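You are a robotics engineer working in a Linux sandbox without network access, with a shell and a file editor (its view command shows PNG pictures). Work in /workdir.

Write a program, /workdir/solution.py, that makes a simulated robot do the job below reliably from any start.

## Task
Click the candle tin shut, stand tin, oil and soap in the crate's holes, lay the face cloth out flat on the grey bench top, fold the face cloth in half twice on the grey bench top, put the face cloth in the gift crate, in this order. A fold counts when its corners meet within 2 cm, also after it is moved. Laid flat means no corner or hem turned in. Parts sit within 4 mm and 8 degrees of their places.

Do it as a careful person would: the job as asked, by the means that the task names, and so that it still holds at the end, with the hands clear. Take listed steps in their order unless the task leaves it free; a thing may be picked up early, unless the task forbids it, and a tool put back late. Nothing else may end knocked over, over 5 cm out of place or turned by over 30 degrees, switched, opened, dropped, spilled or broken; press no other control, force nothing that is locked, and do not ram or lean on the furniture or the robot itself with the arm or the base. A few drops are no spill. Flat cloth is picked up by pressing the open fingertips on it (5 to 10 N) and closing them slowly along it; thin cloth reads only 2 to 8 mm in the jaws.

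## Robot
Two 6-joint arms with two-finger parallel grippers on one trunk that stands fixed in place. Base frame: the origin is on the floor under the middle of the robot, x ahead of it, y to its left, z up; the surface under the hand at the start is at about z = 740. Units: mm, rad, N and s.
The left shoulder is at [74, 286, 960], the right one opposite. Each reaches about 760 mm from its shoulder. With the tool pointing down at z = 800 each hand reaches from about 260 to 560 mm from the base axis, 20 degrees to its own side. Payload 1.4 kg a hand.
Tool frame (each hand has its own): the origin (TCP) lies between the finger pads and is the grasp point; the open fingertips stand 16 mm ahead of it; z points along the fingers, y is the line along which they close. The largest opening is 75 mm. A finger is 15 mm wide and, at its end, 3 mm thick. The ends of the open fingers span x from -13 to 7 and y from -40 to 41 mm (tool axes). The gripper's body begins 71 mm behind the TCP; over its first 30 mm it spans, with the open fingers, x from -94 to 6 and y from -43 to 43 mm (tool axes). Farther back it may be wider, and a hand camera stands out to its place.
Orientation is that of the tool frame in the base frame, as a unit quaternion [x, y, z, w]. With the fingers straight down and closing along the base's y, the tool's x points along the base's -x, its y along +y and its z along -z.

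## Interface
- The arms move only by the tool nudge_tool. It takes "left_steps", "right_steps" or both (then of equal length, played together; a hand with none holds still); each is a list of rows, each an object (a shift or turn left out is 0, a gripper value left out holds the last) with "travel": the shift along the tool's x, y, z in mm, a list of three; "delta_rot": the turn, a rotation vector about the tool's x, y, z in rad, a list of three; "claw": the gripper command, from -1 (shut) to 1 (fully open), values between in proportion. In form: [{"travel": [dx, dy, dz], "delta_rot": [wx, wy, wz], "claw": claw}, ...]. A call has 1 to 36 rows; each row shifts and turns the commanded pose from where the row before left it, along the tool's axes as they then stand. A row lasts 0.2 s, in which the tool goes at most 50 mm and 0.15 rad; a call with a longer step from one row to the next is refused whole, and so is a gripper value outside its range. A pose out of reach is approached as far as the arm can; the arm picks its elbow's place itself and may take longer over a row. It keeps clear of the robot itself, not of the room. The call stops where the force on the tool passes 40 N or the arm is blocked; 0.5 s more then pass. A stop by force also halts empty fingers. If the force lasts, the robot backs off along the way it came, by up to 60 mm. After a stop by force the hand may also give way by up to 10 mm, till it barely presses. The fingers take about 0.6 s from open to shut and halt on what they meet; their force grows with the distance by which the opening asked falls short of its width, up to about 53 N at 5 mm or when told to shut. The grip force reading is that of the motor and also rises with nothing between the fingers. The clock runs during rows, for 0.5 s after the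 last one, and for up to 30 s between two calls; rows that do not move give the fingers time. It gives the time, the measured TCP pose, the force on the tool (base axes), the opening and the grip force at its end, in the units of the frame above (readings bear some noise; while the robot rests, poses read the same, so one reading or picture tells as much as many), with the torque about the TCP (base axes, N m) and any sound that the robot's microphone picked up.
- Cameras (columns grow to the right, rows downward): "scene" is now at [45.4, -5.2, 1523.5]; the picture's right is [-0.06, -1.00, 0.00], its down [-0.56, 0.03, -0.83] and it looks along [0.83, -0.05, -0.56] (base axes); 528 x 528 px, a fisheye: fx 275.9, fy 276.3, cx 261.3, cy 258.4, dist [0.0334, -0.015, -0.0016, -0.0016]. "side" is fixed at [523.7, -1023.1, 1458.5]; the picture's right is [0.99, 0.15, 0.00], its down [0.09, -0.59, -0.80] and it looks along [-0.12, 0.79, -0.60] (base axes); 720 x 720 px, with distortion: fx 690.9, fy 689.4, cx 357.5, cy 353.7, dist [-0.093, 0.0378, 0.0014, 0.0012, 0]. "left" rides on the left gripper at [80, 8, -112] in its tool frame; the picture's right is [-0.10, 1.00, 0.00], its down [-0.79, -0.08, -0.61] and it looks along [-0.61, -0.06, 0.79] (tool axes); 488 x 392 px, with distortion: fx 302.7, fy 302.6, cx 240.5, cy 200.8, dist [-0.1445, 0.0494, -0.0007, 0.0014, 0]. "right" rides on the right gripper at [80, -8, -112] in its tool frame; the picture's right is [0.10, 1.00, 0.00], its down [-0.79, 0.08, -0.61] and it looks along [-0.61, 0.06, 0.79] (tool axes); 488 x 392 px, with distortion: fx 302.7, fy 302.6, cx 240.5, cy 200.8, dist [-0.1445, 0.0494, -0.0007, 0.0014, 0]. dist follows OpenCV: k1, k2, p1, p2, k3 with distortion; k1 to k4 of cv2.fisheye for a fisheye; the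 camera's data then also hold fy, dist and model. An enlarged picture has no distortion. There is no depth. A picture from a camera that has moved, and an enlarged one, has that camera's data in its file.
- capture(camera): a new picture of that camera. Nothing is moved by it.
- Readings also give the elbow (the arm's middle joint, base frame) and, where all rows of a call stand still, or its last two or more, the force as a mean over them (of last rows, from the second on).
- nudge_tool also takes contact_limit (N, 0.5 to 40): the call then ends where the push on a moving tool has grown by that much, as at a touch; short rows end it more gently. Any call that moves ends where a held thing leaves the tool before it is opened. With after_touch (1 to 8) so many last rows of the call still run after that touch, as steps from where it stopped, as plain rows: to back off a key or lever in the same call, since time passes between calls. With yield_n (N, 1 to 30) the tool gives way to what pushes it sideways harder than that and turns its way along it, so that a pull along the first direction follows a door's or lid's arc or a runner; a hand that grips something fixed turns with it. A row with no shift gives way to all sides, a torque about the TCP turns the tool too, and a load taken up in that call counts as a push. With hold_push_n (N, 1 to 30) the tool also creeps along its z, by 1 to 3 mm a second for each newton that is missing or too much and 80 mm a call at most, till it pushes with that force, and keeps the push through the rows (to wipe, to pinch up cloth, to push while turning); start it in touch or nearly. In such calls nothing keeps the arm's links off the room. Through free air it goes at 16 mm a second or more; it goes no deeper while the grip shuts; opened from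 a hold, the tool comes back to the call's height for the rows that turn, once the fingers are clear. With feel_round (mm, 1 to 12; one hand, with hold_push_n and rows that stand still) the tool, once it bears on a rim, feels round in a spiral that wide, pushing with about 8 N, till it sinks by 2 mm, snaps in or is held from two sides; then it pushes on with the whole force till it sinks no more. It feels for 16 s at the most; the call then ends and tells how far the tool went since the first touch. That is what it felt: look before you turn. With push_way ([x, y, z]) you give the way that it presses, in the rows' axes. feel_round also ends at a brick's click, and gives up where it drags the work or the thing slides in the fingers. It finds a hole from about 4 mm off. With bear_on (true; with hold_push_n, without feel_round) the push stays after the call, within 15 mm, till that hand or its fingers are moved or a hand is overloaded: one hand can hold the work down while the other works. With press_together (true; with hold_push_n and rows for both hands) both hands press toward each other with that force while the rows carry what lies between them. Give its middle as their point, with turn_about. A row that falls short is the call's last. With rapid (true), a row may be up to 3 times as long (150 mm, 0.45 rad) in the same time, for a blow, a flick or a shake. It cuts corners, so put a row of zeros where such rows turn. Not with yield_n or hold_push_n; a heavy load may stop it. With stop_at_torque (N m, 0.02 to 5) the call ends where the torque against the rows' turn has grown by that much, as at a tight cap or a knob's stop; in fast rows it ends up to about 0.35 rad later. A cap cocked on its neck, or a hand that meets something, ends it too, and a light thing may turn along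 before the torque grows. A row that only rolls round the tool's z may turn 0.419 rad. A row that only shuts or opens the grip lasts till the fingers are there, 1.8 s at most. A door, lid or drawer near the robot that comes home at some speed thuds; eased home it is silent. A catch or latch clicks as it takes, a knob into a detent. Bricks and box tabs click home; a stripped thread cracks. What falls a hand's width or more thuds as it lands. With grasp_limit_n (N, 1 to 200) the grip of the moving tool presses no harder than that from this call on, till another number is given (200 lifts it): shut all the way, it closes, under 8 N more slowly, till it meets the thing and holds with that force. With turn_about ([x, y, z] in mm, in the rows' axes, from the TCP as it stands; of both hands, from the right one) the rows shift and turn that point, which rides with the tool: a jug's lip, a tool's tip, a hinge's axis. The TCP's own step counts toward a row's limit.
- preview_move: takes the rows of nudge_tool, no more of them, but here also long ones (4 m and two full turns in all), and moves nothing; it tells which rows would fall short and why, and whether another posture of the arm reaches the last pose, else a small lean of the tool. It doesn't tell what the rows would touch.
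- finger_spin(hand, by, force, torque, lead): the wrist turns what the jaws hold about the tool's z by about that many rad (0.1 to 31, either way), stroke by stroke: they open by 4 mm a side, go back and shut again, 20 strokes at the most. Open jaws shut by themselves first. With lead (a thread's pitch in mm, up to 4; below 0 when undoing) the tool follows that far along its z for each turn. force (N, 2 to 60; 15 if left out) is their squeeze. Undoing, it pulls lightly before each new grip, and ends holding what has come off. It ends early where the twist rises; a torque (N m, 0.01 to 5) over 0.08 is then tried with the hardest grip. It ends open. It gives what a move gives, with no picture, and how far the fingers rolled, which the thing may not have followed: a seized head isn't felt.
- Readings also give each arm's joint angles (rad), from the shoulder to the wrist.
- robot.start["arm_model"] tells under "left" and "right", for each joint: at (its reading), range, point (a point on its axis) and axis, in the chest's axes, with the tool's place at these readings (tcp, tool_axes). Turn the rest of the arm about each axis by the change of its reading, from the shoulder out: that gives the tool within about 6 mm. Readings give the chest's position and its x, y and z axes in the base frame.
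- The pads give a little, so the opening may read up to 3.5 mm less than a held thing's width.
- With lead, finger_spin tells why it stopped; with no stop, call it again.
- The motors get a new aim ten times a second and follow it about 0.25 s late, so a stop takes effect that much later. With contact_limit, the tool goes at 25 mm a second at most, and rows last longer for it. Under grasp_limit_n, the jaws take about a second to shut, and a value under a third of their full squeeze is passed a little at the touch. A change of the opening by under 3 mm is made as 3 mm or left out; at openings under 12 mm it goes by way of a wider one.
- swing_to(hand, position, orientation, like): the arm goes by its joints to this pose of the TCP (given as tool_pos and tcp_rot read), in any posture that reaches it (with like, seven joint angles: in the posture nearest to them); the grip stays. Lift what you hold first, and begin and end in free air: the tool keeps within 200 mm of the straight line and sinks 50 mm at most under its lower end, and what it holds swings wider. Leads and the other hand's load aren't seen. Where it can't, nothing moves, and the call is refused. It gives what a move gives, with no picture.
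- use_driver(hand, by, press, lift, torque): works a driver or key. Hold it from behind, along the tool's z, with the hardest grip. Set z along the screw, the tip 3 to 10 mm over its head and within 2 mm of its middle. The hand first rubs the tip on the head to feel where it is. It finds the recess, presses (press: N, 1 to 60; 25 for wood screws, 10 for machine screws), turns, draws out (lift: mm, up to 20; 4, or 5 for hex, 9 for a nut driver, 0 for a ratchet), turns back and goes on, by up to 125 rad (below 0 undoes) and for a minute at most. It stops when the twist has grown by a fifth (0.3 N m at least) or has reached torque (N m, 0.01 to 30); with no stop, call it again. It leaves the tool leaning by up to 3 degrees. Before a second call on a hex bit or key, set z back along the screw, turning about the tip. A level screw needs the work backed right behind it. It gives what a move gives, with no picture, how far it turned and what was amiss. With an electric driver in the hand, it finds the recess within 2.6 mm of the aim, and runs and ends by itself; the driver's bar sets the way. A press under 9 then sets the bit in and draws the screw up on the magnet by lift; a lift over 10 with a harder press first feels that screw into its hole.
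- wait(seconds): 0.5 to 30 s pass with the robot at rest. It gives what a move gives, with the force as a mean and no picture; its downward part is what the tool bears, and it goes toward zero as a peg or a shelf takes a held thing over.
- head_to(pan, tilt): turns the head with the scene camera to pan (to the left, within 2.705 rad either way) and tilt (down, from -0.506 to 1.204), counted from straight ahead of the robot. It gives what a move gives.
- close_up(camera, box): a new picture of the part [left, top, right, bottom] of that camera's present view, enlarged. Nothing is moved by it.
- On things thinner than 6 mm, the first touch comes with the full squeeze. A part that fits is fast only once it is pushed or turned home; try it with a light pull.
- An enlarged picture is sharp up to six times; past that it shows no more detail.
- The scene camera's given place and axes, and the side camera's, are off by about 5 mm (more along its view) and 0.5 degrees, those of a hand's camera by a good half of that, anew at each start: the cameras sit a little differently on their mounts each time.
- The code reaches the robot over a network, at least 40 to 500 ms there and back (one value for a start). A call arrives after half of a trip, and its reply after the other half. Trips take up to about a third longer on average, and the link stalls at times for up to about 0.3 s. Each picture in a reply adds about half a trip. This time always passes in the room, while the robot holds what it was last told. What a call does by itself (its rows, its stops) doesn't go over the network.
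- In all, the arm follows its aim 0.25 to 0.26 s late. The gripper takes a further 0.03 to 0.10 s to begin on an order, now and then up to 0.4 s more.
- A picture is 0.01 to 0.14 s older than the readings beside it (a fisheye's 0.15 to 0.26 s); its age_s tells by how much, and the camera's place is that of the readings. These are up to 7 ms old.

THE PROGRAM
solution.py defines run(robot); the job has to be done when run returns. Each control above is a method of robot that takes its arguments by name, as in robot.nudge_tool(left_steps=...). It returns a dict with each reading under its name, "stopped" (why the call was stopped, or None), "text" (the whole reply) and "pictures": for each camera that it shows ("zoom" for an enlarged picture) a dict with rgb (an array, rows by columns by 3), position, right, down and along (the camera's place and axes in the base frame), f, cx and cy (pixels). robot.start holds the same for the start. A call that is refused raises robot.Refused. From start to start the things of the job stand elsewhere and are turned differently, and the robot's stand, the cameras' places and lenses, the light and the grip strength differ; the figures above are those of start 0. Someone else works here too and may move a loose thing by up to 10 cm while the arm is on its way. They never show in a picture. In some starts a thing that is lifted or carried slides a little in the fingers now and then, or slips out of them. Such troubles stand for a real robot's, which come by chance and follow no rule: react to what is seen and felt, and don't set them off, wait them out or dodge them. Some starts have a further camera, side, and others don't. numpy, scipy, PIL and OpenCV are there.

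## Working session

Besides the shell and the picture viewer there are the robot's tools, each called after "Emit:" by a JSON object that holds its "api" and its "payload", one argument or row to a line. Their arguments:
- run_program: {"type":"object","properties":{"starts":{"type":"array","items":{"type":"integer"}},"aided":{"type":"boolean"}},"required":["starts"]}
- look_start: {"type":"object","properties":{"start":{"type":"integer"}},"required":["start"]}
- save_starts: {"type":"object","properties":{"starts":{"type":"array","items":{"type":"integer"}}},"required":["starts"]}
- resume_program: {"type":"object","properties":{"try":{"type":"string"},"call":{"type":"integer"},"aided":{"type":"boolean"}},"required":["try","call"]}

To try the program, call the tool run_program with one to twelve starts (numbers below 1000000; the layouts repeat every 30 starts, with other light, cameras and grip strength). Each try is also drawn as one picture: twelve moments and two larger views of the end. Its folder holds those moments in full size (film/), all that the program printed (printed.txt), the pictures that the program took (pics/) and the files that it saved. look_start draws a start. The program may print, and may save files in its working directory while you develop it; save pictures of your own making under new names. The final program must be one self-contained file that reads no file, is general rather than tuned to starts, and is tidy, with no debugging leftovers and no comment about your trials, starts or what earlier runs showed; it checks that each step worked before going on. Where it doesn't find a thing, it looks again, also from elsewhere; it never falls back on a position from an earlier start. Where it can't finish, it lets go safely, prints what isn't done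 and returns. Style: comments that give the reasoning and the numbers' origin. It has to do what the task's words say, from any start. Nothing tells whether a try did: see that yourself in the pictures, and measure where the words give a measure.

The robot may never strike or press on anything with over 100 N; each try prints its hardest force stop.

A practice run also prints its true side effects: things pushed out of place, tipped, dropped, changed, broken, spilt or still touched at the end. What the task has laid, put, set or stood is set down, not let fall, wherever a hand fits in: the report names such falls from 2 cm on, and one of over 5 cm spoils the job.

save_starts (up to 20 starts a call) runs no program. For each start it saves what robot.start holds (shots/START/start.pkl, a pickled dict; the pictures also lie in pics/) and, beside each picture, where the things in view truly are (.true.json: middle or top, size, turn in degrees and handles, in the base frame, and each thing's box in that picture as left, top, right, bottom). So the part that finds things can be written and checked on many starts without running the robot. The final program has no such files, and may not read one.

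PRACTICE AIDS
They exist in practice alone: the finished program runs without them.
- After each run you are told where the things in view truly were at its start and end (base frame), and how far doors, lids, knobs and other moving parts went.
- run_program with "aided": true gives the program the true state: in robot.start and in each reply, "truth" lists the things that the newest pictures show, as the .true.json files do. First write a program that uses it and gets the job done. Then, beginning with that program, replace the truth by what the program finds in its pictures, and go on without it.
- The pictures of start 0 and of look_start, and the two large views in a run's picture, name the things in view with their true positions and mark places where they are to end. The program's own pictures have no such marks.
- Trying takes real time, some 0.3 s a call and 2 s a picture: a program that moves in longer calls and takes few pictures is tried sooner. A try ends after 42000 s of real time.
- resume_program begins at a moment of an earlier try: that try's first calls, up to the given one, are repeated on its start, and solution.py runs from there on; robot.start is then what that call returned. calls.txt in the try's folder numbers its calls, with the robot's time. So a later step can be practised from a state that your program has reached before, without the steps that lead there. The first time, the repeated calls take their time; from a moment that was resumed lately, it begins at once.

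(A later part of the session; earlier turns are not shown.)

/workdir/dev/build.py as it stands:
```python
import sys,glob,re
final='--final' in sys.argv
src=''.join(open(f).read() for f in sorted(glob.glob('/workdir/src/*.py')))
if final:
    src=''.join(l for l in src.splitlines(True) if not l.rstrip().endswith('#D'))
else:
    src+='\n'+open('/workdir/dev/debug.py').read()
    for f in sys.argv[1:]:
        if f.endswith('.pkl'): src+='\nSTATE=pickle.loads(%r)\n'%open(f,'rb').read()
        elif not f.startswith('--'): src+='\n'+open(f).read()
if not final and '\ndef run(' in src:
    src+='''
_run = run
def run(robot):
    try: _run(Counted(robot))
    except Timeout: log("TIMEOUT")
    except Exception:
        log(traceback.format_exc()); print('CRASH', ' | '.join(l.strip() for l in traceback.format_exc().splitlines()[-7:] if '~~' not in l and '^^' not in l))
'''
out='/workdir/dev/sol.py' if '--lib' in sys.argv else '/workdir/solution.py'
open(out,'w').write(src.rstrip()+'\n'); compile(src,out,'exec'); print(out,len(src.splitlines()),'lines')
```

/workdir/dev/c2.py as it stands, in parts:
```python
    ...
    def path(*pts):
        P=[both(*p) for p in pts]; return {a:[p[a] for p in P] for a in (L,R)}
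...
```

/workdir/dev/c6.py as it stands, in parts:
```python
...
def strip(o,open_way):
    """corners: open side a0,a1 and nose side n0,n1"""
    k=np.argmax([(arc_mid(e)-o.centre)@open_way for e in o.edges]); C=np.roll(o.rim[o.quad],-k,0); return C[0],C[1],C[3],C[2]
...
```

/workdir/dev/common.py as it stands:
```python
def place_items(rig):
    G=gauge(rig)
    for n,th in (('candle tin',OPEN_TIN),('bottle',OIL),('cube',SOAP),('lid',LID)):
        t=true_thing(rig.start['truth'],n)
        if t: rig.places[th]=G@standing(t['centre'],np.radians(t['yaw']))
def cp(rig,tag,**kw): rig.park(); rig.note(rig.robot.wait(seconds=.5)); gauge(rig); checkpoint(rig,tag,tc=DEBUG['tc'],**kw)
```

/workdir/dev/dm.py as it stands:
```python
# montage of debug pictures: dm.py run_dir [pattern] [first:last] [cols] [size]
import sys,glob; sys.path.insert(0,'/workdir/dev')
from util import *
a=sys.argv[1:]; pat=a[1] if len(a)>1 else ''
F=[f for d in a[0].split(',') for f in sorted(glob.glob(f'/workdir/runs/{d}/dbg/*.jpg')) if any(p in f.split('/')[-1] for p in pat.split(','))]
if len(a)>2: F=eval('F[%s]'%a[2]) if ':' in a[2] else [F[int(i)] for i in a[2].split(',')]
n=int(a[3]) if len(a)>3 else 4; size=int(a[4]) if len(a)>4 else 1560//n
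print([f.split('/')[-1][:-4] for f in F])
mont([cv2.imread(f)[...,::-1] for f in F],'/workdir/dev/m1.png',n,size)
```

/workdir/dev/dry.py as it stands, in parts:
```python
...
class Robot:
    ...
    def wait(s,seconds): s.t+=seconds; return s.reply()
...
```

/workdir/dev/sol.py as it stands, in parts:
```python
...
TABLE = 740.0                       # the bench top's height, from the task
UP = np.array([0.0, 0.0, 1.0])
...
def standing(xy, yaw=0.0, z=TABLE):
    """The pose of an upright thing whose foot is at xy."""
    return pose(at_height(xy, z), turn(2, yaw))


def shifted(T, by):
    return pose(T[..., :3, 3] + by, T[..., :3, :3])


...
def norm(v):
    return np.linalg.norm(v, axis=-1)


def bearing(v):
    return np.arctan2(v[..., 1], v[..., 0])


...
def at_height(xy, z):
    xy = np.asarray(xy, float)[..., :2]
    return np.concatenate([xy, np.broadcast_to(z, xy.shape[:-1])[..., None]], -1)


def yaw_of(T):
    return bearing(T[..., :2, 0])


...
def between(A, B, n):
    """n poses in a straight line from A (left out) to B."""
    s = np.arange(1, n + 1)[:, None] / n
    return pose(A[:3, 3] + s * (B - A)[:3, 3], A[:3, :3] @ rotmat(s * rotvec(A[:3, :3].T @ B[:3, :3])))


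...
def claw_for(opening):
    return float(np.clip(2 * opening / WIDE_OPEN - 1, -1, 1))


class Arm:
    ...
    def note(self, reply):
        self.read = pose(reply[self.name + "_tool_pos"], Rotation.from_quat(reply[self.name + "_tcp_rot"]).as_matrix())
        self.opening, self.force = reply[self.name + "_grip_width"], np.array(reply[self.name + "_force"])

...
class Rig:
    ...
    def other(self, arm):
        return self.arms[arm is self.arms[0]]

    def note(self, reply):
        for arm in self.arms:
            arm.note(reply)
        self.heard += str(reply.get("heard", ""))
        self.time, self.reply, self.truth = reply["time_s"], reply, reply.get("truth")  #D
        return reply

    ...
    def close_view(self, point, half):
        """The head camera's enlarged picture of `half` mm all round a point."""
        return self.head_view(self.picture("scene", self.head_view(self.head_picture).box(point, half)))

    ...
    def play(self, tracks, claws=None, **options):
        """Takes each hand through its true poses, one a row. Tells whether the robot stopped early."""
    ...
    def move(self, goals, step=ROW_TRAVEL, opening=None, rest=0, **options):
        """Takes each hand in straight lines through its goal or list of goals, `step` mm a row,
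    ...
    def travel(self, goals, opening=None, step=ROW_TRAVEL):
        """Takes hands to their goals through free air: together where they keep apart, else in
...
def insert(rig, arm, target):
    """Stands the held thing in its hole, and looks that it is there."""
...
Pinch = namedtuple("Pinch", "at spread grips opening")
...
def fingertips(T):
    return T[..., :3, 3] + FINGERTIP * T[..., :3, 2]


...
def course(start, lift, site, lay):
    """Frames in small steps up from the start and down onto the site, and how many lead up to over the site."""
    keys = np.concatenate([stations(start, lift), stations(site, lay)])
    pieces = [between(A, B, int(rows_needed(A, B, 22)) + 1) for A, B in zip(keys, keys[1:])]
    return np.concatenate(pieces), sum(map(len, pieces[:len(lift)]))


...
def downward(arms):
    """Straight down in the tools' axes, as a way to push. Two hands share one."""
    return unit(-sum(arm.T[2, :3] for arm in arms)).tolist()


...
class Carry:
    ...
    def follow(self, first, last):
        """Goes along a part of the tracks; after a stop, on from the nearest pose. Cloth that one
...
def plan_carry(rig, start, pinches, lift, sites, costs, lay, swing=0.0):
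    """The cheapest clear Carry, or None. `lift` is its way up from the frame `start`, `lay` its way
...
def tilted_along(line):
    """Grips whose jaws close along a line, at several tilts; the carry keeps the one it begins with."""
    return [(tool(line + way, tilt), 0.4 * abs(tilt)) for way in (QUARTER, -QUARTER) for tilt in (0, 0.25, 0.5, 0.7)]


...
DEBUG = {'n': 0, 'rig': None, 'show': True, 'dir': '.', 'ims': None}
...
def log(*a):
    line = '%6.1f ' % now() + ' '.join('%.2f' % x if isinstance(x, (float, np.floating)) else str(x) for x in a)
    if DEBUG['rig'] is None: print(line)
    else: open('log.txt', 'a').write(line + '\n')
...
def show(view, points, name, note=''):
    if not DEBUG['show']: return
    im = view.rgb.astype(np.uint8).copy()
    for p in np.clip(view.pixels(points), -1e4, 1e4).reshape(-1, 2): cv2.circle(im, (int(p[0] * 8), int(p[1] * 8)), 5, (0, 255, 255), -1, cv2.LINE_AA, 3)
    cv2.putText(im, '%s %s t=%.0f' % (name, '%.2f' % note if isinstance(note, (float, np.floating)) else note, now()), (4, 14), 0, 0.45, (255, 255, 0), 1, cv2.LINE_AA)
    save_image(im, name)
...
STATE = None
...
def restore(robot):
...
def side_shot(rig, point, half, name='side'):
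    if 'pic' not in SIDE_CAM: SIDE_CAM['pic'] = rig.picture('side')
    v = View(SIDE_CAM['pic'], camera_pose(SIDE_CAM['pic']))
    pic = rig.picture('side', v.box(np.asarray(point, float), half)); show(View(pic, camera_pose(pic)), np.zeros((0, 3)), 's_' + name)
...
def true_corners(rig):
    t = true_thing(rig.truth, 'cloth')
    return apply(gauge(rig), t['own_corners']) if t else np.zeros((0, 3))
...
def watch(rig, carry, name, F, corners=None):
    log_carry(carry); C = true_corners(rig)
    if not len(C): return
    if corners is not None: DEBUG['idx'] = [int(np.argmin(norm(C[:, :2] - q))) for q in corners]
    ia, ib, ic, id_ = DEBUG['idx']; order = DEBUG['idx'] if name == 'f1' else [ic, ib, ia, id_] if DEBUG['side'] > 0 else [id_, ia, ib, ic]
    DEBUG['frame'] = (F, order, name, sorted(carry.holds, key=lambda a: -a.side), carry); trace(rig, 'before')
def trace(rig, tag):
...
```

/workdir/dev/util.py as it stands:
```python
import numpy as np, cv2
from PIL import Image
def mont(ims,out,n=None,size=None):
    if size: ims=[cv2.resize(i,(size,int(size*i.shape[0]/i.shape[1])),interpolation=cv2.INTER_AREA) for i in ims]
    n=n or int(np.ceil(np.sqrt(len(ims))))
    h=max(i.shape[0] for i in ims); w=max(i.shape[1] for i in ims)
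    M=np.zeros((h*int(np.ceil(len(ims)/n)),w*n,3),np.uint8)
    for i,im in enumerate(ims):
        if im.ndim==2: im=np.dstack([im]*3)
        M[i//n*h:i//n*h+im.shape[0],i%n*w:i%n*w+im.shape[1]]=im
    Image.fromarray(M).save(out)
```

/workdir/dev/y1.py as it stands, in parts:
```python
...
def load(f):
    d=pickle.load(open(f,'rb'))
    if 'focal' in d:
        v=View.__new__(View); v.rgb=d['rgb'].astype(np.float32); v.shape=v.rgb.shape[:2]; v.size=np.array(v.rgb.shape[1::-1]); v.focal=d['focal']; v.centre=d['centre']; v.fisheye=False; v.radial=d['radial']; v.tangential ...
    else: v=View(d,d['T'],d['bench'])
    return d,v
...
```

```bash
cd /workdir; cat > dev/s1.py <<'E'
def shot(rig,p,name,head=True):
    side_shot(rig,p,120,name)
    if head: show(rig.close_view(p,125),np.zeros((0,3)),'h_'+name)
def stow_trial(rig,axes,axis,offset,inset,trail,lay,press=3.,back=0.,home=(440,40),opening=75.,shots=True,lean=0.):
    C=true_corners(rig)[:,:2]; along,across=(-axes[::-1] if axis else -axes); corner=(C@axes.T).mean(0)@axes
    spot=corner+offset*along+inset*across
    start=standing(spot,bearing(trail[0]*along+trail[1]*across),TABLE+12)
    site=standing(spot+home-(corner+74*(along+across)),yaw_of(start))
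    pinch=Pinch((0,0),(0,0),tilted_along(bearing(along)-yaw_of(start)),opening)
    plan=plan_carry(rig,start,[pinch],[(0,40),(10,130)],site[None],np.zeros(1),[r for r in lay if r])
    arm,=plan.holds; log('TRIAL',axis,offset,inset,trail,lay,press,back)
    watch(rig,plan,'st',plan.start)
    rig.travel({arm:plan.down[arm][0],rig.other(arm):rig.other(arm).rest},opening)
    plan.pinch(); trace(rig,'pinched')
    if shots: shot(rig,fingertips(arm.T),'pinched')
    cuts=[plan.top]+[len(course(start,[(0,8),(0,40),(10,130)],site,[r for r in lay[:k] if r])[0]) for k,r in enumerate(lay) if not r]+[len(plan.frames)]
    for a,b in zip([0]+cuts,cuts):
        plan.follow(a,b); trace(rig,'hung' if b<cuts[-1] else 'laid')
        if shots: shot(rig,fingertips(arm.T)-25*UP,'lay')
    claws=[None]*3+[claw_for(w) for w in np.arange(arm.opening+6,80,6)]
    end=shifted(arm.T,back*site[:3,0])
    rig.play({arm:np.concatenate([[arm.T]*3,between(arm.T,end,len(claws)-3)])},claws,**(dict(hold_push_n=press,push_way=downward([arm])) if press else {}))
    trace(rig,'laid')
    if shots: shot(rig,fingertips(arm.T),'opened')
    rig.move({arm:[shifted(arm.T,30*UP),shifted(arm.T,150*UP)]},25); trace(rig,'after')
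    shot(rig,at_height(home,TABLE+10),'after',False)
    C=true_corners(rig)[:,:2]; return norm(C[:,None]-C).max()
def run(robot):
    rig=restore(robot); rig.note(rig.robot.wait(seconds=.5)); DEBUG['side']=1; DEBUG['idx']=STATE['extra']['idx']; axes=STATE['extra']['axes']
    if 'dry' in DEBUG: globals()['shot']=lambda *a:0
    for t in TRIALS:
        if stow_trial(rig,axes,**t)>30 and 'dry' not in DEBUG: break
E
cat > dev/s1p.py <<'E'
OPEN=[(95,140),(95,100),(85,75),None,(55,50),(25,32),(0,20)]
ZIG=[(70,140),(70,95),(58,72),(25,50),None,(-22,42),(-16,30),(0,20)]
TRIALS=[dict(axis=0,offset=95,inset=62,trail=(-1,0),lay=OPEN),dict(axis=1,offset=95,inset=62,trail=(-1,0),lay=OPEN)]
E
python3 dev/build.py dev/common.py dev/s1.py dev/s1p.py runs/033_start70/state_quarter0.pkl; ls runs/033_start70/dbg/*cloth.pkl | cat -n | head -8; python3 dev/dry.py 033_start70 4 | cut -c1-200
```

```text
/workdir/solution.py 2799 lines
     1	runs/033_start70/dbg/015_cloth.pkl
     2	runs/033_start70/dbg/016_cloth.pkl
     3	runs/033_start70/dbg/017_cloth.pkl
     4	runs/033_start70/dbg/022_cloth.pkl
     5	runs/033_start70/dbg/024_cloth.pkl
     6	runs/033_start70/dbg/029_cloth.pkl
     7	runs/033_start70/dbg/034_cloth.pkl
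     8	runs/033_start70/dbg/035_cloth.pkl
  out of reach left [445.7  60.6 903.9] -0.07
  out of reach left [440.6  63.5 926.9] -0.23
 199.6 TRIAL 0 95 62 (-1, 0) [(95, 140), (95, 100), (85, 75), None, (55, 50), (25, 32), (0, 20)] 3.00 0.00
 199.6 carry [('left', [90.0, 0.0])] [472.  110.4 752. ] [-94.1   0. ] -> [453.5  60.1 740. ] [-94.1   0. ] 0.10 rows 24
 199.6   T st before [75.0] [[95, 61, -9], [93, 69, -3], [100, 54, 2], [92, 64, 10]] [[-360, -405, 233]]
 205.6   T st down [75.0] [[95, 61, -9], [93, 69, -3], [100, 54, 2], [92, 64, 10]] [[0, 0, 16]]
 210.9 pinch 0 75.00 left [472.  110.4 783.7] [-4.1  0.   0. ] off [ 0.   0.  15.7] w 8 [0 0 0]
 210.9   T st pinched [8] [[95, 61, -9], [93, 69, -3], [100, 54, 2], [92, 64, 10]] [[0, 0, 16]]
 214.6   T st hung [8] [[43, 76, 3], [42, 84, 9], [49, 68, 14], [40, 79, 22]] [[95, 0, 141]]
 216.3   T st hung [8] [[43, 76, 3], [42, 84, 9], [49, 68, 14], [40, 79, 22]] [[85, 0, 76]]
 218.4   T st laid [8] [[43, 76, 3], [42, 84, 9], [49, 68, 14], [40, 79, 22]] [[0, 0, 20]]
 222.1   T st laid [74.0] [[43, 76, 3], [42, 84, 9], [49, 68, 14], [40, 79, 22]] [[0, 0, 20]]
 224.4   T st after [74.0] [[43, 76, 3], [42, 84, 9], [49, 68, 14], [40, 79, 22]] RES [[-2, 8], [6, -8], [-3, 3]] SPREAD 17
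 224.4 TRIAL 1 95 62 (-1, 0) [(95, 140), (95, 100), (85, 75), None, (55, 50), (25, 32), (0, 20)] 3.00 0.00
 224.4 carry [('left', [-90.0, 0.0])] [436.7  79.8 752. ] [-4.1  0. ] -> [418.2  29.5 740. ] [-4.1  0. ] 0.10 rows 21
 224.4   T st before [74.0] [[94, -62, -9], [102, -60, -3], [87, -67, 2], [97, -59, 10]] [[13, -16, 157]]
 229.8   T st down [75.0] [[94, -62, -9], [102, -60, -3], [87, -67, 2], [97, -59, 10]] [[0, 0, 16]]
 235.1 pinch 0 75.00 left [436.7  79.8 783.7] [-94.1   0.   -0. ] off [-0.  -0.  15.7] w 8 [0 0 0]
 235.1   T st pinched [8] [[94, -62, -9], [102, -60, -3], [87, -67, 2], [97, -59, 10]] [[0, 0, 16]]
 238.2   T st hung [8] [[109, -10, 3], [117, -9, 9], [101, -16, 14], [112, -7, 22]] [[95, 0, 141]]
 239.9   T st hung [8] [[109, -10, 3], [117, -9, 9], [101, -16, 14], [112, -7, 22]] [[85, 0, 75]]
 242.0   T st laid [8] [[109, -10, 3], [117, -9, 9], [101, -16, 14], [112, -7, 22]] [[0, 0, 20]]
 245.7   T st laid [74.0] [[109, -10, 3], [117, -9, 9], [101, -16, 14], [112, -7, 22]] [[0, 0, 20]]
 248.0   T st after [74.0] [[109, -10, 3], [117, -9, 9], [101, -16, 14], [112, -7, 22]] RES [[8, 2], [-8, -6], [3, 3]] SPREAD 17
```

```bash
cd /workdir; sed -i 's/shifted(arm.T,150\*UP)/shifted(arm.T,95*UP)/' dev/s1.py; python3 dev/build.py dev/common.py dev/s1.py dev/s1p.py runs/033_start70/state_quarter0.pkl
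```

```text
/workdir/solution.py 2799 lines
```

Emit:
{"api": "resume_program", "payload": {
  "try": "033_start70",
  "call": 99,
  "aided": true
}}

```text
start 70: the program ran to its end; ended at 277 s after 41 calls; force stops 0; side effects: none; picture: runs/034_start70/film.png
truly, at the start (base frame, mm): gift crate middle [518.0, -389.0, 760.0], turned 179.0 degrees; copper candle tin middle [330.0, -218.0, 765.0], turned -5.0 degrees; bath oil bottle middle [315.0, -565.0, 778.0], turned 113.0 degrees; soap cube middle [339.0, -643.0, 757.0], turned -14.0 degrees; copper tin lid middle [299.0, -423.0, 746.0], turned -106.0 degrees; face cloth middle [427.0, -59.0, 764.0], its own corners [[431.0, 8.0, 743.0], [377.0, -70.0, 744.0], [451.0, -212.0, 743.0], [446.0, 16.0, 743.0]], 30% lying open; grey bench top top [473.0, -150.0, 740.0], turned -90.0 degrees; gift crate top [556.0, -390.0, 745.0], turned 179.0 degrees
truly, at the end (base frame, mm): gift crate middle [518.0, -389.0, 760.0], turned 179.0 degrees; copper candle tin middle [330.0, -218.0, 765.0], turned -5.0 degrees; bath oil bottle middle [315.0, -565.0, 778.0], turned 113.0 degrees; soap cube middle [339.0, -643.0, 757.0], turned -14.0 degrees; copper tin lid middle [299.0, -423.0, 746.0], turned -106.0 degrees; face cloth middle [449.0, 36.0, 755.0], its own corners [[482.0, -50.0, 755.0], [487.0, -55.0, 749.0], [487.0, -54.0, 743.0], [486.0, -43.0, 762.0]], 24% lying open; grey bench top top [473.0, -150.0, 740.0], turned -90.0 degrees; gift crate top [556.0, -390.0, 745.0], turned 179.0 degrees
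```

```bash
cd /workdir; cut -c1-190 runs/034_start70/log.txt; python3 dev/dm.py 034_start70 '' 0:24 6
```

```text
 200.1 TRIAL 0 95 62 (-1, 0) [(95, 140), (95, 100), (85, 75), None, (55, 50), (25, 32), (0, 20)] 3.00 0.00
 200.1 carry [('left', [90.0, 0.0])] [472.  110.4 752. ] [-94.1   0. ] -> [453.5  60.1 740. ] [-94.1   0. ] 0.10 rows 24
 200.1   T st before [30.2] [[95, 61, -9], [93, 69, -3], [100, 54, 2], [92, 64, 10]] [[-360, -404, 233]]
 205.6   T st down [74.8] [[95, 61, -9], [93, 69, -3], [100, 54, 2], [92, 64, 10]] [[2, 2, 18]]
 213.0 pinch 0 75.00 left [473.  108.  765.2] [-4.  -0.1 -0.1] off [ 1.  -2.4 -2.8] w 14.50 [-0.4  1.5  9.7]
 213.0   T st pinched [14.5] [[79, 57, -9], [78, 65, -3], [82, 49, 2], [76, 50, 16]] [[2, 1, -3]]
 217.1   T st hung [13.8] [[108, 68, 57], [125, 65, 71], [132, 59, 84], [140, 58, 108]] [[91, -2, 130]]
 218.8   T st hung [13.8] [[107, 64, 4], [132, 61, 16], [133, 56, 27], [138, 59, 50]] [[87, 1, 77]]
 221.1   T st laid [13.8] [[90, 51, 3], [87, 57, 8], [83, 51, 14], [78, 52, 21]] [[7, 3, 20]]
 229.8   T st laid [74.0] [[104, 56, 3], [103, 59, 8], [102, 50, 15], [97, 54, 23]] [[4, 3, 12]]
 231.7   T st after [74.2] [[104, 56, 3], [103, 59, 9], [102, 50, 15], [98, 54, 21]] RES [[-1, 3], [-2, -6], [-6, -2]] SPREAD 9
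 231.7 TRIAL 1 95 62 (-1, 0) [(95, 140), (95, 100), (85, 75), None, (55, 50), (25, 32), (0, 20)] 3.00 0.00
 231.7 carry [('left', [-90.0, 0.0])] [410.5  23.4 752. ] [-4.1  0. ] -> [418.2  29.5 740. ] [-4.1  0. ] 0.10 rows 22
 231.7   T st before [74.2] [[96, -64, -9], [99, -63, -3], [90, -63, 3], [94, -58, 9]] [[42, 36, 90]]
 236.5   T st down [74.2] [[96, -64, -9], [99, -63, -3], [90, -63, 3], [94, -58, 9]] [[1, 0, 20]]
 244.6 pinch 0 75.00 left [414.6  28.4 765.6] [-94.6  -1.8   1.4] off [ 4.5  5.4 -2.4] w 16.70 [-0.9 -0.2 10.7]
 244.6   T st pinched [16.7] [[71, -66, -9], [74, -64, -3], [64, -62, 3], [65, -57, 11]] [[4, 6, -2]]
 247.9   T st hung [16.2] [[96, -81, 67], [109, -80, 77], [113, -80, 108], [122, -74, 116]] [[87, 2, 128]]
 249.8   T st hung [16.2] [[98, -78, 14], [115, -78, 25], [125, -80, 57], [133, -74, 65]] [[93, -2, 82]]
 252.1   T st laid [15.9] [[68, -79, 3], [69, -78, 9], [64, -73, 15], [68, -64, 22]] [[6, 0, 18]]
 274.8   T st laid [75.0] [[85, -79, 3], [84, -79, 9], [78, -75, 15], [83, -67, 23]] [[-1, 0, 13]]
 276.7   T st after [75.0] [[86, -79, 3], [86, -80, 9], [80, -75, 15], [84, -68, 22]] RES [[0, -1], [-5, 4], [-2, 11]] SPREAD 12
['001_s_pinched', '002_h_pinched', '003_s_lay', '004_h_lay', '005_s_lay', '006_h_lay', '007_s_lay', '008_h_lay', '009_s_opened', '010_h_opened', '011_s_after', '012_s_pinched', '013_h_pinched', '014_s_lay', '015_h_lay', '016_s_lay', '017_h_lay', '018_s_lay', '019_h_lay', '020_s_opened', '021_h_opened', '022_s_after']
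```

View /workdir/dev/m1.png

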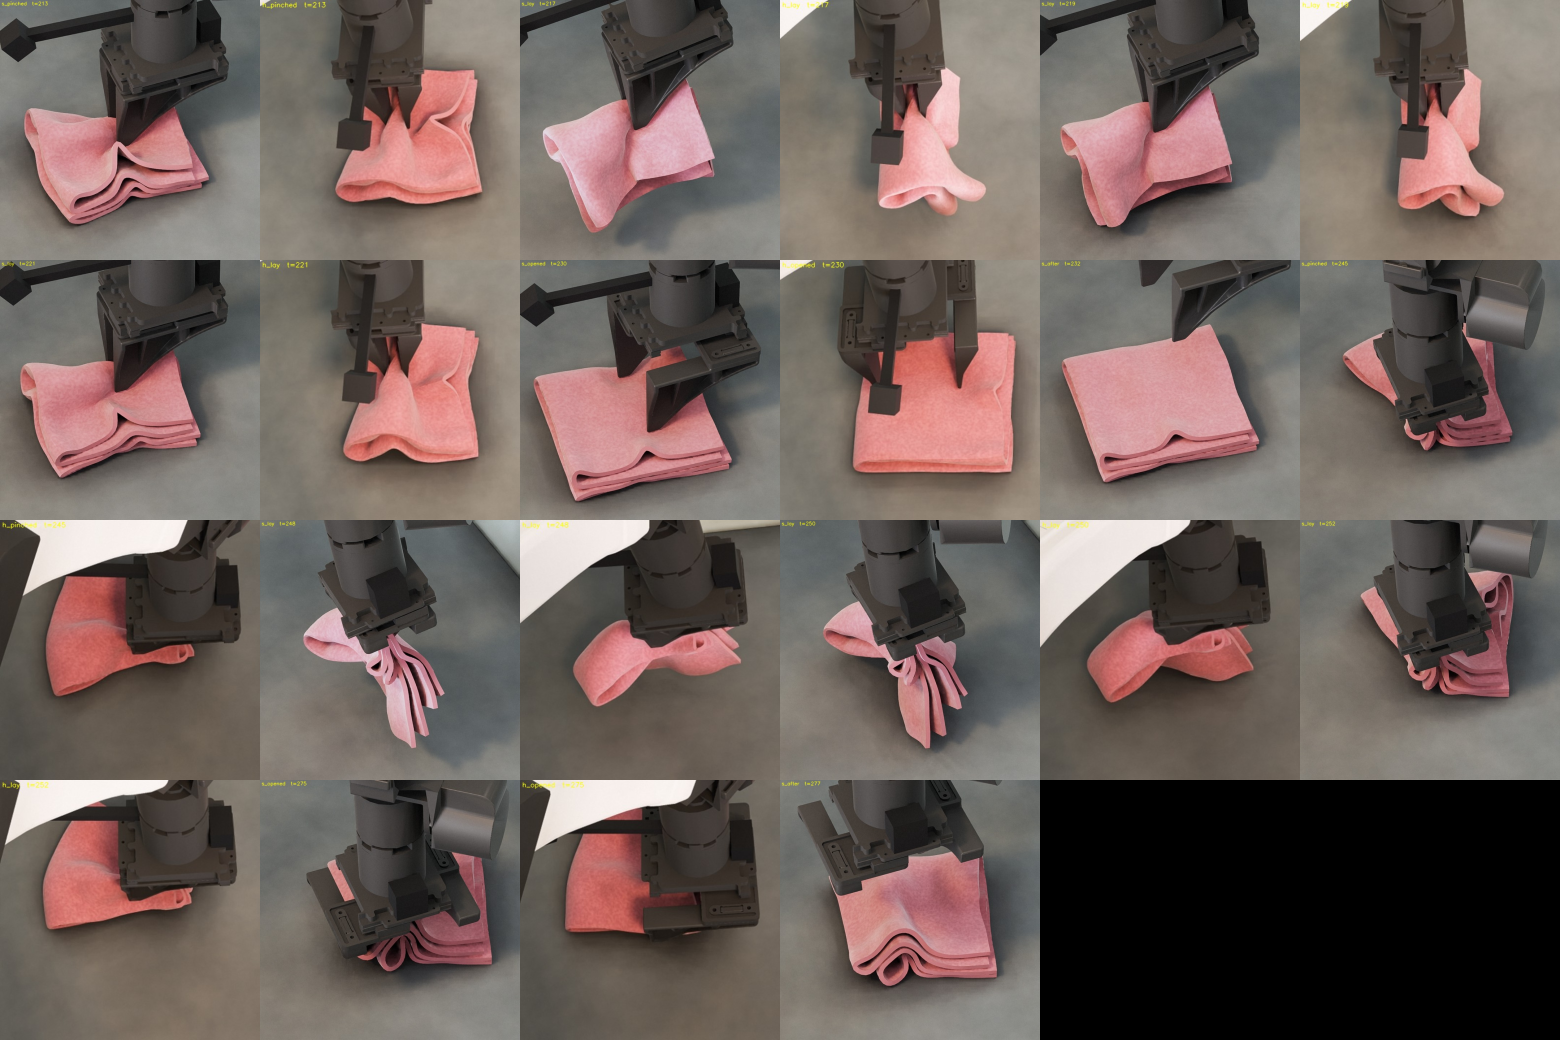

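```bash
cd /workdir
for s in 33 34 35 36 44 47 50 51 52 56 67 70; do grep -H -E "T f2 (before|slid|shut|taut|laid|after)" runs/033_start$s/log.txt | sed 's/runs.033_start//; s/.log.txt//; s/   T f2//' | python3 -c "
import sys,re,ast
for l in sys.stdin:
    m=re.match(r'(\d+): *([\d.]+) (\w+) (\[[\d.]+\]) (\[\[.*?\]\]) (.*)',l); C=ast.literal_eval(m[5])
    if m[3]=='before': print(); print(m[1],end=' ')
    print(m[3][:3],m[4] if m[3] in('shut','laid') else '',*[','.join(map(str,c)) for c in (C[2:] if m[3]!='before' else C[0:1]+C[2:])], 'tip '+m[6].strip('[]').replace(' ','') if m[3] in('slid','laid') else m[6].split()[-1] if m[3]=='after' else '',end='| ')
"; done
```

```text
33 bef  6,5,3 -287,-7,17 -290,2,3 | sli  -284,-10,14 -288,-12,3 tip -244,-75,21| shu [5.6] -284,-23,9 -284,-25,3 | tau  -320,-13,25 -317,-20,3 | lai [5.5] -39,-15,46 -94,-17,58 tip -79,-82,27| aft  -28,-15,16 -45,-6,21 23| 
35 bef  1,-2,5 -285,-15,16 -290,-2,4 | sli  -281,-20,10 -289,-13,3 tip -247,-75,20| shu [6.4] -279,-30,9 -286,-26,3 | tau  -311,-28,9 -314,-20,3 | lai [5.6] -102,-35,51 -112,-21,54 tip -66,-80,34| aft  -30,-14,16 -45,-1,18 31| 
36 bef  0,1,4 -286,-12,13 -292,-1,4 | sli  -283,-19,10 -292,-13,3 tip -252,-80,24| shu [3.9] -256,-19,42 -292,-18,3 | sli  -271,-21,16 -283,-18,3 tip -232,-78,23| shu [5.2] -268,-27,15 -278,-35,5 | tau  -318,-18,26 -320,-17,7 | lai [4.4] -52,-19,49 -123,-33,55 tip -73,-84,33| aft  -21,-24,17 -38,-2,16 28| 
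36 bef  4,0,3 -284,-15,20 -294,2,9 | sli  -280,-18,19 -289,-9,12 tip -251,-76,23| shu [7.3] -283,-31,20 -286,-19,12 | tau  -314,-25,16 -312,-10,4 | lai [4.2] -31,-27,44 -116,-96,29 tip -59,-84,28| aft  -18,-22,15 -105,-98,31 131| 
44 bef  0,0,9 -286,-4,16 -296,-1,8 | sli  -276,-8,16 -284,-12,6 tip -249,-71,19| shu [8.7] -273,-19,21 -285,-25,6 | tau  -312,-15,22 -311,-7,17 | lai [8.1] -51,-44,14 -198,44,3 tip -65,-80,33| aft  -52,-42,18 -198,44,3 186| 
44 bef  0,0,7 -286,-2,15 -296,3,7 | sli  -283,-5,19 -293,-13,3 tip -249,-68,19| shu [7.3] -280,-10,23 -284,-28,3 | tau  -318,-6,36 -315,-23,6 | lai [7.3] -41,-6,44 -83,-12,55 tip -69,-69,30| aft  -28,-6,18 -37,-4,22 12| 
47 bef  0,0,3 -283,-1,16 -297,0,8 | sli  -276,-4,27 -292,-15,3 tip -251,-68,20| shu [7.9] -270,-6,40 -273,-21,3 | tau  -309,-8,43 -309,-20,9 | lai [7.6] -44,-11,42 -87,-14,49 tip -70,-70,30| aft  -34,-11,15 -36,-9,23 16| 
47 bef  0,0,4 -289,0,15 -295,-3,6 | sli  -286,-6,19 -291,-21,3 tip -246,-72,21| shu [7.9] -285,-10,21 -283,-35,3 | tau  -320,-7,24 -317,-30,3 | lai [5.0] -38,-7,45 -100,-27,56 tip -71,-70,31| aft  -29,-4,18 -39,-5,23 17| 
50 bef  0,0,5 -288,-8,19 -295,-5,5 | sli  -275,-11,12 -283,-12,3 tip -252,-74,22| shu [4.0] -276,-16,17 -282,-17,8 | sli  -272,-16,9 -279,-23,3 tip -232,-74,22| shu [6.8] -268,-30,8 -275,-39,3 | tau  -319,-25,9 -325,-28,3 | lai [4.4] -106,-28,43 -137,-45,51 tip -86,-82,30| aft  -37,-16,19 -52,-13,23 24| 
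51 bef  4,-3,8 -286,-4,13 -293,0,9 | sli  -282,-15,10 -287,-19,4 tip -242,-70,20| shu [5.9] -281,-30,29 -286,-28,9 | tau  -323,-28,32 -325,-30,6 | lai [5.2] -109,-25,68 -260,-79,4 tip -89,-72,32| aft  -44,-9,20 -263,-81,5 246| 
52 bef  3,5,3 -288,1,11 -295,6,5 | sli  -285,-2,16 -294,-5,3 tip -252,-69,19| shu [5.8] -280,-4,30 -289,-19,3 | tau  -320,-8,27 -319,-21,3 | lai [5.4] -41,-10,38 -103,-11,49 tip -75,-76,30| aft  -35,-8,16 -45,-2,21 19| 
56 bef  3,0,3 -280,-13,17 -292,0,3 | sli  -276,-19,15 -290,-15,3 tip -248,-80,22| shu [4.4] -275,-28,10 -288,-22,3 | sli  -274,-25,14 -288,-23,3 tip -227,-81,23| shu [8.4] -269,-30,16 -281,-37,3 | tau  -324,-28,14 -334,-28,3 | lai [7.8] -58,-17,57 -77,-5,44 tip -48,-80,33| aft  8,-13,3 -2,2,8 50| 
67 bef  0,0,4 -284,-3,16 -297,-2,9 | sli  -276,-5,14 -290,-14,5 tip -249,-72,22| shu [5.1] -275,-8,22 -283,-31,3 | tau  -311,-6,31 -316,-23,3 | lai [5.1] -27,-7,41 -78,-19,58 tip -58,-72,30| aft  -18,-5,15 -30,-5,20 12| 
70 bef  0,0,3 -294,0,15 -297,7,3 | sli  -291,-8,24 -294,-8,3 tip -247,-67,22| shu [5.8] -290,-14,10 -289,-22,3 | tau  -328,-12,16 -324,-20,3 | lai [5.9] -41,-10,54 -116,-5,41 tip -86,-68,29| aft  -26,-8,14 -34,3,22 17| 
70 bef  0,0,3 -289,-4,16 -295,-2,6 | sli  -284,-16,15 -289,-19,3 tip -244,-73,23| shu [5.2] -276,-37,45 -286,-32,3 | tau  -315,-35,51 -321,-24,3 | lai [4.5] -43,-32,60 -245,-23,26 tip -75,-71,34| aft  -28,-17,19 -186,51,3 172| 
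```

```bash
cd /workdir; python3 dev/dm.py '033_*' f2_head 0:15 5
```

```text
['027_f2_head', '024_f2_head', '025_f2_head', '041_f2_head', '026_f2_head', '037_f2_head', '023_f2_head', '039_f2_head', '036_f2_head', '024_f2_head', '023_f2_head', '024_f2_head', '024_f2_head', '023_f2_head', '046_f2_head']
```

View /workdir/dev/m1.png

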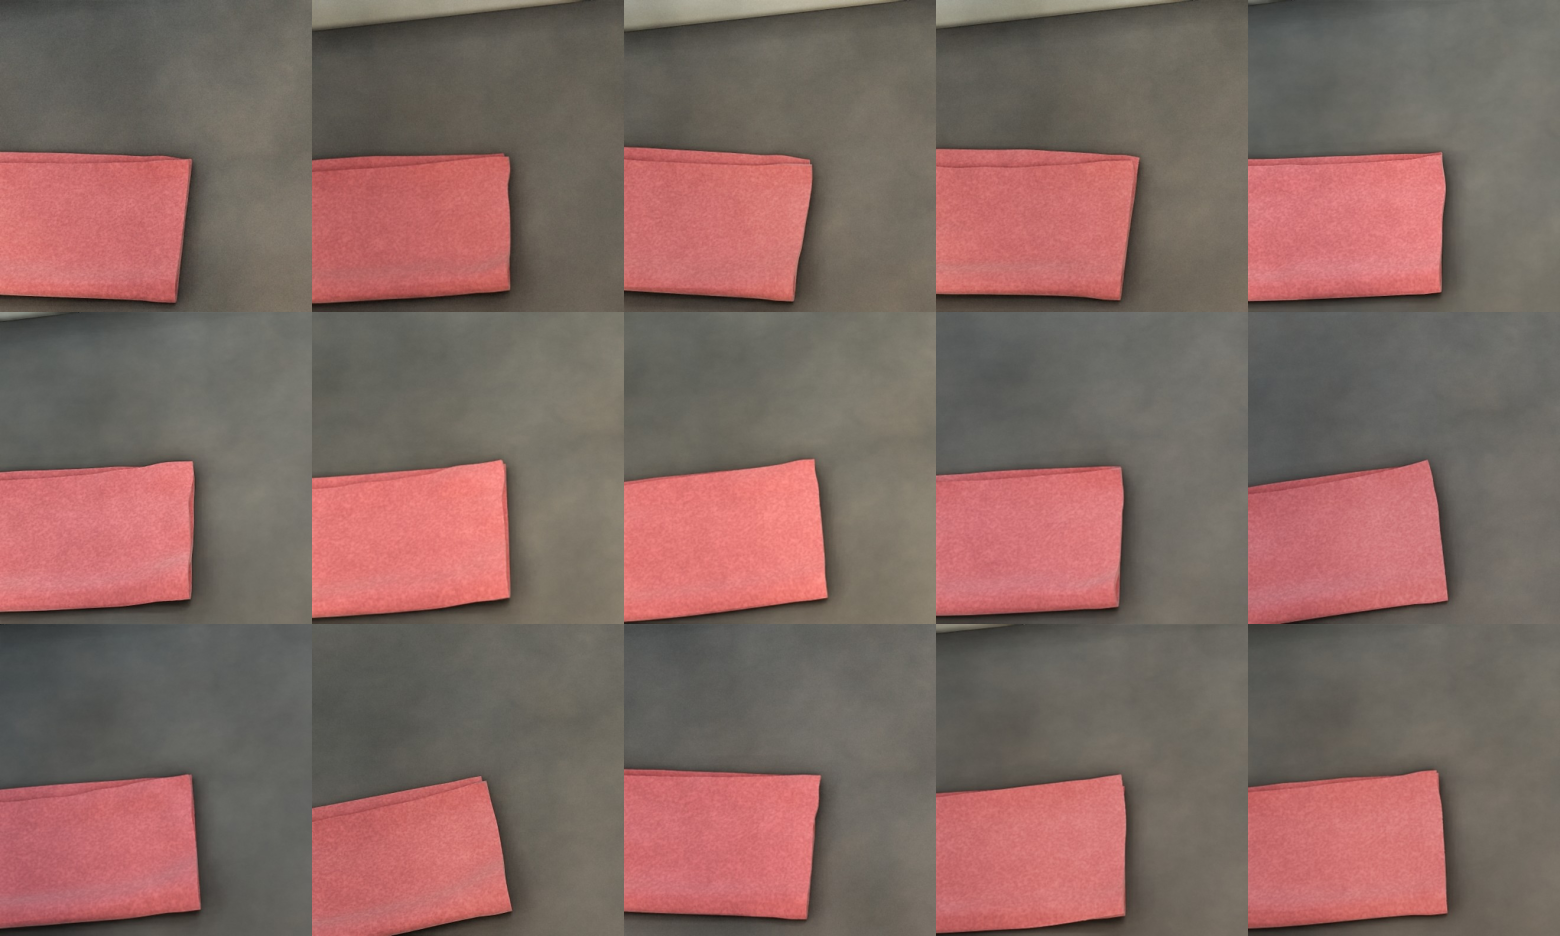

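```bash
cd /workdir; for d in runs/023_* runs/024_*; do grep -H -E "T f2 |VAR" $d/log.txt | sed 's/runs.//; s/_start/:/; s/.log.txt//; s/   T f2//' | cut -c1-175; done | head -120; grep -n "def fold_again" -A42 runs/024_start4/solution.py 2>/dev/null | head -70; ls runs/024_start4
```

```text
024:10: 193.2 before [35.9] [[-1, -5, 5], [-3, -7, 15], [-289, 4, 15], [-299, -1, 3]] [[-676, -401, 246]]
024:10: 198.5 down [47.8] [[-1, -5, 5], [-3, -7, 15], [-289, 4, 15], [-299, -1, 3]] [[-279, -58, 16]]
024:10: 207.8 pinched [7.6] [[-9, -7, 4], [-10, -8, 15], [-293, -1, 8], [-298, -13, 3]] [[-270, -49, 6]]
024:10: 212.3 laid [7.3] [[-15, -2, 4], [-17, -5, 15], [-90, -16, 36], [-104, -33, 26]] [[-72, -71, 33]]
024:10: 222.3 after [44.6] [[-15, -2, 4], [-16, -4, 11], [-8, -18, 14], [-17, -19, 23]] [[-671, -407, 247]]
024:14: 260.6 before [35.6] [[0, -23, 3], [0, -6, 11], [-295, 0, 5], [-298, -19, 3]] [[-563, -553, 246]]
024:14: 266.6 down [47.7] [[0, -23, 3], [0, -6, 11], [-295, 0, 5], [-298, -19, 3]] [[-280, -50, 14]]
024:14: 272.3 pinched [6.8] [[-12, -20, 3], [-12, -5, 12], [-295, 3, 11], [-289, -14, 3]] [[-275, -36, 2]]
024:14: 277.4 laid [6.5] [[-14, -18, 3], [-13, -3, 9], [-94, -12, 40], [-86, -27, 28]] [[-69, -48, 36]]
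024:14: 288.3 after [43.7] [[-14, -18, 3], [-13, -3, 4], [-18, 1, 14], [-36, -17, 27]] [[-560, -558, 246]]
024:17: 177.2 before [35.8] [[-3, -7, 5], [-2, -6, 14], [-294, -10, 14], [-300, -5, 5]] [[-674, -396, 242]]
024:17: 182.4 down [47.7] [[-3, -7, 5], [-2, -6, 14], [-294, -10, 14], [-300, -5, 5]] [[-285, -58, 15]]
024:17: 187.1 pinched [10.1] [[-9, -6, 5], [-8, -5, 14], [-277, -6, 35], [-299, -8, 9]] [[-275, -48, 4]]
024:17: 191.3 laid [9.1] [[-12, -4, 5], [-11, -3, 14], [-67, -4, 56], [-98, -9, 41]] [[-70, -49, 33]]
024:17: 200.8 after [43.7] [[-12, -4, 5], [-11, -3, 11], [-29, -2, 17], [-42, 6, 22]] [[-671, -399, 244]]
024:22: 205.3 before [36.2] [[-3, -13, 3], [-1, -13, 19], [-291, -12, 19], [-301, -12, 3]] [[-566, -562, 243]]
024:22: 211.1 down [48.2] [[-3, -13, 3], [-1, -13, 19], [-291, -12, 19], [-301, -12, 3]] [[-283, -69, 15]]
024:22: 215.2 pinched [8.0] [[-10, -15, 3], [-8, -16, 19], [-294, -6, 24], [-305, -13, 3]] [[-277, -59, 2]]
024:22: 219.8 laid [7.2] [[-15, -11, 3], [-13, -12, 15], [-74, -10, 56], [-100, -22, 40]] [[-70, -70, 37]]
024:22: 230.1 after [44.0] [[-15, -11, 3], [-12, -12, 9], [-26, -9, 14], [-37, -9, 25]] [[-563, -566, 245]]
024:26: 253.2 before [35.6] [[-10, 1, 3], [-1, -12, 13], [-294, -9, 13], [-306, -22, 4]] [[-627, -577, 247]]
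024:26: 259.1 down [47.6] [[-10, 1, 3], [-1, -12, 13], [-294, -9, 13], [-306, -22, 4]] [[-279, -46, 16]]
024:26: 270.0 pinched [6.0] [[-18, 3, 3], [-8, -9, 12], [-292, 2, 14], [-300, -13, 3]] [[-271, -26, 5]]
024:26: 274.9 laid [4.2] [[-23, 6, 3], [-13, -5, 12], [-85, -14, 47], [-105, -44, 27]] [[-71, -50, 34]]
024:26: 285.6 after [43.6] [[-23, 6, 3], [-13, -5, 11], [-20, -12, 15], [-28, -17, 21]] [[-626, -580, 243]]
024:37: 153.4 before [36.4] [[1, -20, 3], [3, -7, 13], [-293, -13, 13], [-295, -19, 5]] [[-426, -540, 244]]
024:37: 158.8 down [48.2] [[1, -20, 3], [3, -7, 13], [-293, -13, 13], [-295, -19, 5]] [[-285, -54, 14]]
024:37: 164.1 pinched [8.4] [[-12, -17, 3], [-10, -5, 13], [-286, -17, 24], [-289, -22, 10]] [[-279, -52, 4]]
024:37: 168.8 laid [6.7] [[-12, -17, 3], [-10, -5, 13], [-78, -14, 59], [-87, -24, 42]] [[-69, -50, 36]]
024:37: 178.0 after [43.7] [[-11, -18, 3], [-10, -5, 10], [-19, -8, 16], [-32, -13, 23]] [[-424, -545, 249]]
024:4: 175.4 before [35.7] [[-4, -7, 3], [1, -8, 8], [-291, -8, 13], [-300, -16, 4]] [[-608, -545, 243]]
024:4: 181.7 down [47.7] [[-4, -7, 3], [1, -8, 8], [-291, -8, 13], [-300, -16, 4]] [[-279, -46, 16]]
024:4: 190.7 pinched [7.7] [[-10, -7, 3], [-4, -8, 8], [-286, 1, 27], [-285, -7, 11]] [[-272, -27, 7]]
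024:4: 196.0 laid [6.7] [[-17, -2, 3], [-12, -3, 8], [-82, -14, 47], [-84, -24, 34]] [[-69, -48, 37]]
024:4: 207.1 after [43.8] [[-17, -2, 3], [-12, -3, 8], [-20, -10, 17], [-34, -17, 25]] [[-602, -548, 245]]
024:40: 244.8 before [36.0] [[-1, -3, 3], [-2, -7, 14], [-286, -7, 16], [-298, -4, 8]] [[-665, -418, 245]]
024:40: 250.3 down [47.9] [[-1, -3, 3], [-2, -7, 14], [-286, -7, 16], [-298, -4, 8]] [[-285, -50, 13]]
024:40: 253.7 pinched [8.6] [[-8, -3, 3], [-9, -7, 13], [-277, 2, 31], [-297, -7, 10]] [[-276, -40, 5]]
024:40: 258.1 laid [6.3] [[-12, 1, 3], [-14, -2, 12], [-58, -10, 57], [-94, -16, 38]] [[-71, -51, 32]]
024:40: 268.0 after [43.9] [[-12, 1, 3], [-14, -2, 10], [-22, -12, 16], [-32, -5, 23]] [[-664, -419, 245]]
024:7: 313.0 before [35.6] [[-12, -2, 3], [-1, -12, 17], [-290, -11, 13], [-308, -31, 3]] [[-639, -532, 243]]
024:7: 319.3 down [47.6] [[-12, -2, 3], [-1, -12, 17], [-290, -11, 13], [-308, -31, 3]] [[-277, -49, 17]]
024:7: 323.2 pinched [7.4] [[-18, 0, 3], [-8, -12, 18], [-279, 0, 13], [-280, -16, 3]] [[-269, -35, 7]]
024:7: 328.7 laid [7.2] [[-23, 3, 3], [-13, -8, 18], [-86, -12, 37], [-85, -28, 24]] [[-71, -48, 35]]
024:7: 340.5 after [44.5] [[-23, 3, 3], [-13, -6, 14], [-17, -11, 36], [-74, -20, 29]] [[-638, -537, 246]]
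calls.txt
dbg
film
film.png
log.txt
pics
printed.txt
solution.py
state_cal.pkl
state_flat0.pkl
state_half0.pkl
state_quarter0.pkl
```

```bash
cd /workdir; grep -n "^def " runs/024_start4/solution.py | tail -40 | tr '\n' ' '; sed -n '/^def plan_second_fold/,/^def [a-z_]*(.*):$/p' runs/024_start4/solution.py | head -60; cat dev/c9.py | head -60
```

```text
1571:def plan_flip(rig, edge, goal, pinches, inset, short, level, lean=0.0, creep=0.0, peak=0.4): 1581:def edge_frame(left, right): 1585:def plan_first_fold(rig, corners, aside=0.0, skew=0.0, opening=36.0, inset=13.0, short=30.0, level=18.0, **options): 1594:def plan_second_fold(rig, ends, inside=65.0, opening=48.0, inset=18.0, short=40.0, level=30.0, **options): 1607:def now(): 1609:def log(*a): 1613:def save_image(im, name): 1618:def show(view, points, name, note=''): 1624:def fmt(T): 1626:def true_thing(T, name): 1637:def all_things(): return {t.name: t for t in (CRATE, LID, OPEN_TIN, TIN, OIL, SOAP)} 1638:def checkpoint(rig, tag, **extra): 1646:def restore(robot): 1656:def side_shot(rig, point, half, name='side'): 1660:def gauge(rig): 1664:def true_corners(rig): 1667:def trace(rig, tag): 1669:def draw_outline(o, size=390, C=(), note=''): 1681:def show_cloth(rig, o): 1686:def variant(tag): 1693:def wall(): return time.time() - WALL0 1695:def budget(): 1697:def log_carry(c): 1700:def place_items(rig): 1705:def cp(rig,tag,**kw): rig.park(); rig.note(rig.robot.wait(seconds=.5)); gauge(rig); checkpoint(rig,tag,tc=DEBUG['tc'],**kw) 1706:def ints(a): return np.round(a).astype(int).tolist() 1707:def stack(rig,order,axes): 1711:def save_view(rig,v,name,**kw): 1714:def trace(rig,tag): 1722:def strip_ends(o,way,side): 1725:def near_first(o): 1727:def go(rig,cy,F,order,name,*args): 1732:def fold1(rig,o,drift=(12,3,4),**P): 1738:def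 axes_frame(p,axes): return pose(at_height(p,740),np.array([np.r_[axes[0],0],np.r_[axes[1],0],UP]).T) 1739:def fold2(rig,o,way,idx,side,drift=(12,0,4),release=44.,**P): 1745:def plan_shift(rig,o,axes,over=0.,inside=8,opening=60.,aside=0.): 1752:def relay(rig,o,order,axes,**P): 1761:def cycle(rig,o,rng,n): 1770:def run(robot): 1780:def run(robot): def plan_second_fold(rig, ends, inside=65.0, opening=48.0, inset=18.0, short=40.0, level=30.0, **options):
    """`ends` holds the open corner and the folded one of the end that is taken, then of the other."""
    way, frames = bearing(ends[2] + ends[3] - ends[0] - ends[1]), []
    for corner, folded in (ends[:2], ends[2:]):
        along = unit(folded - corner)
        frames.append(standing(corner + inside * along, way + wrap(bearing(along) + QUARTER - way, np.pi)))
    return plan_flip(rig, *frames, [Pinch((0, 0), (0, 0), tilted_along(0), opening)], inset, short, level, **options)


# ---- development only
import os, pickle, time, traceback
np.set_printoptions(precision=1, suppress=True, linewidth=190)
DEBUG = {'n': 0, 'rig': None, 'show': True, 'dir': '.', 'ims': None}
def now():
def cycle(rig,o,rng,n):
    a,b,c,d=near_first(o); ml,mr=(a+d)/2,(b+c)/2; pl={s:plan_second_fold(rig,np.array([d,ml,c,mr] if s>0 else [c,mr,d,ml]),short=70.) for s in (1,-1)}
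    side=min(pl,key=lambda s:pl[s].cost if pl[s] else 99)
    o,way,idx=fold1(rig,o,aside=-8.*side,short=52.); cp(rig,'half%d'%n,way=way,idx=idx,side=side)
    o,order,axes=fold2(rig,o,way,idx,side,short=70.,inside=float(rng.choice([50,70]))); cp(rig,'quarter%d'%n,order=order,axes=axes)
    for rep in range(2):
        budget(); C=true_corners(rig)[order][:,:2]
        if norm(C[:,None]-C).max()>45: break
        o,axes=relay(rig,o,order,axes,inside=float(rng.choice([4,14])),opening=float(rng.choice([52,64])))
def run(robot):
    DEBUG['wall']=2700
    rig=Rig(robot); survey(rig); place_items(rig); cp(rig,'cal'); rng=np.random.default_rng(variant('c9'))
    for n in range(4):
        o=lay_flat(rig,rng); cp(rig,'flat%d'%n); DEBUG['wall']=3300
        try: cycle(rig,o,rng,n)
        except Exception: log(traceback.format_exc())
        DEBUG['wall']=2700
```

```bash
cd /workdir; python3 dev/dm.py '024_*' cloth 0:200 12 130 >/dev/null; python3 - <<'E'
import sys,glob,pickle,re; sys.path.insert(0,'/workdir/dev')
from util import *
ims=[]
for d in sorted(glob.glob('/workdir/runs/024_*')):
    for f in sorted(glob.glob(d+'/dbg/*cloth.pkl')):
        P=pickle.load(open(f,'rb'))
        if P['truth'] and P['truth'].get('lies_open',1)<.29 and len(P['C']) and np.linalg.norm(P['C'][:,None,:2]-P['C'][:,:2],axis=-1).max()<70: ims.append(P['rgb']); print(f); break
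mont(ims,'/workdir/dev/m1.png',5,312)
E
```

```text
/workdir/runs/024_start10/dbg/027_cloth.pkl
/workdir/runs/024_start14/dbg/028_cloth.pkl
/workdir/runs/024_start17/dbg/027_cloth.pkl
/workdir/runs/024_start22/dbg/027_cloth.pkl
/workdir/runs/024_start26/dbg/028_cloth.pkl
/workdir/runs/024_start37/dbg/026_cloth.pkl
/workdir/runs/024_start4/dbg/026_cloth.pkl
/workdir/runs/024_start40/dbg/028_cloth.pkl
/workdir/runs/024_start7/dbg/029_cloth.pkl
```

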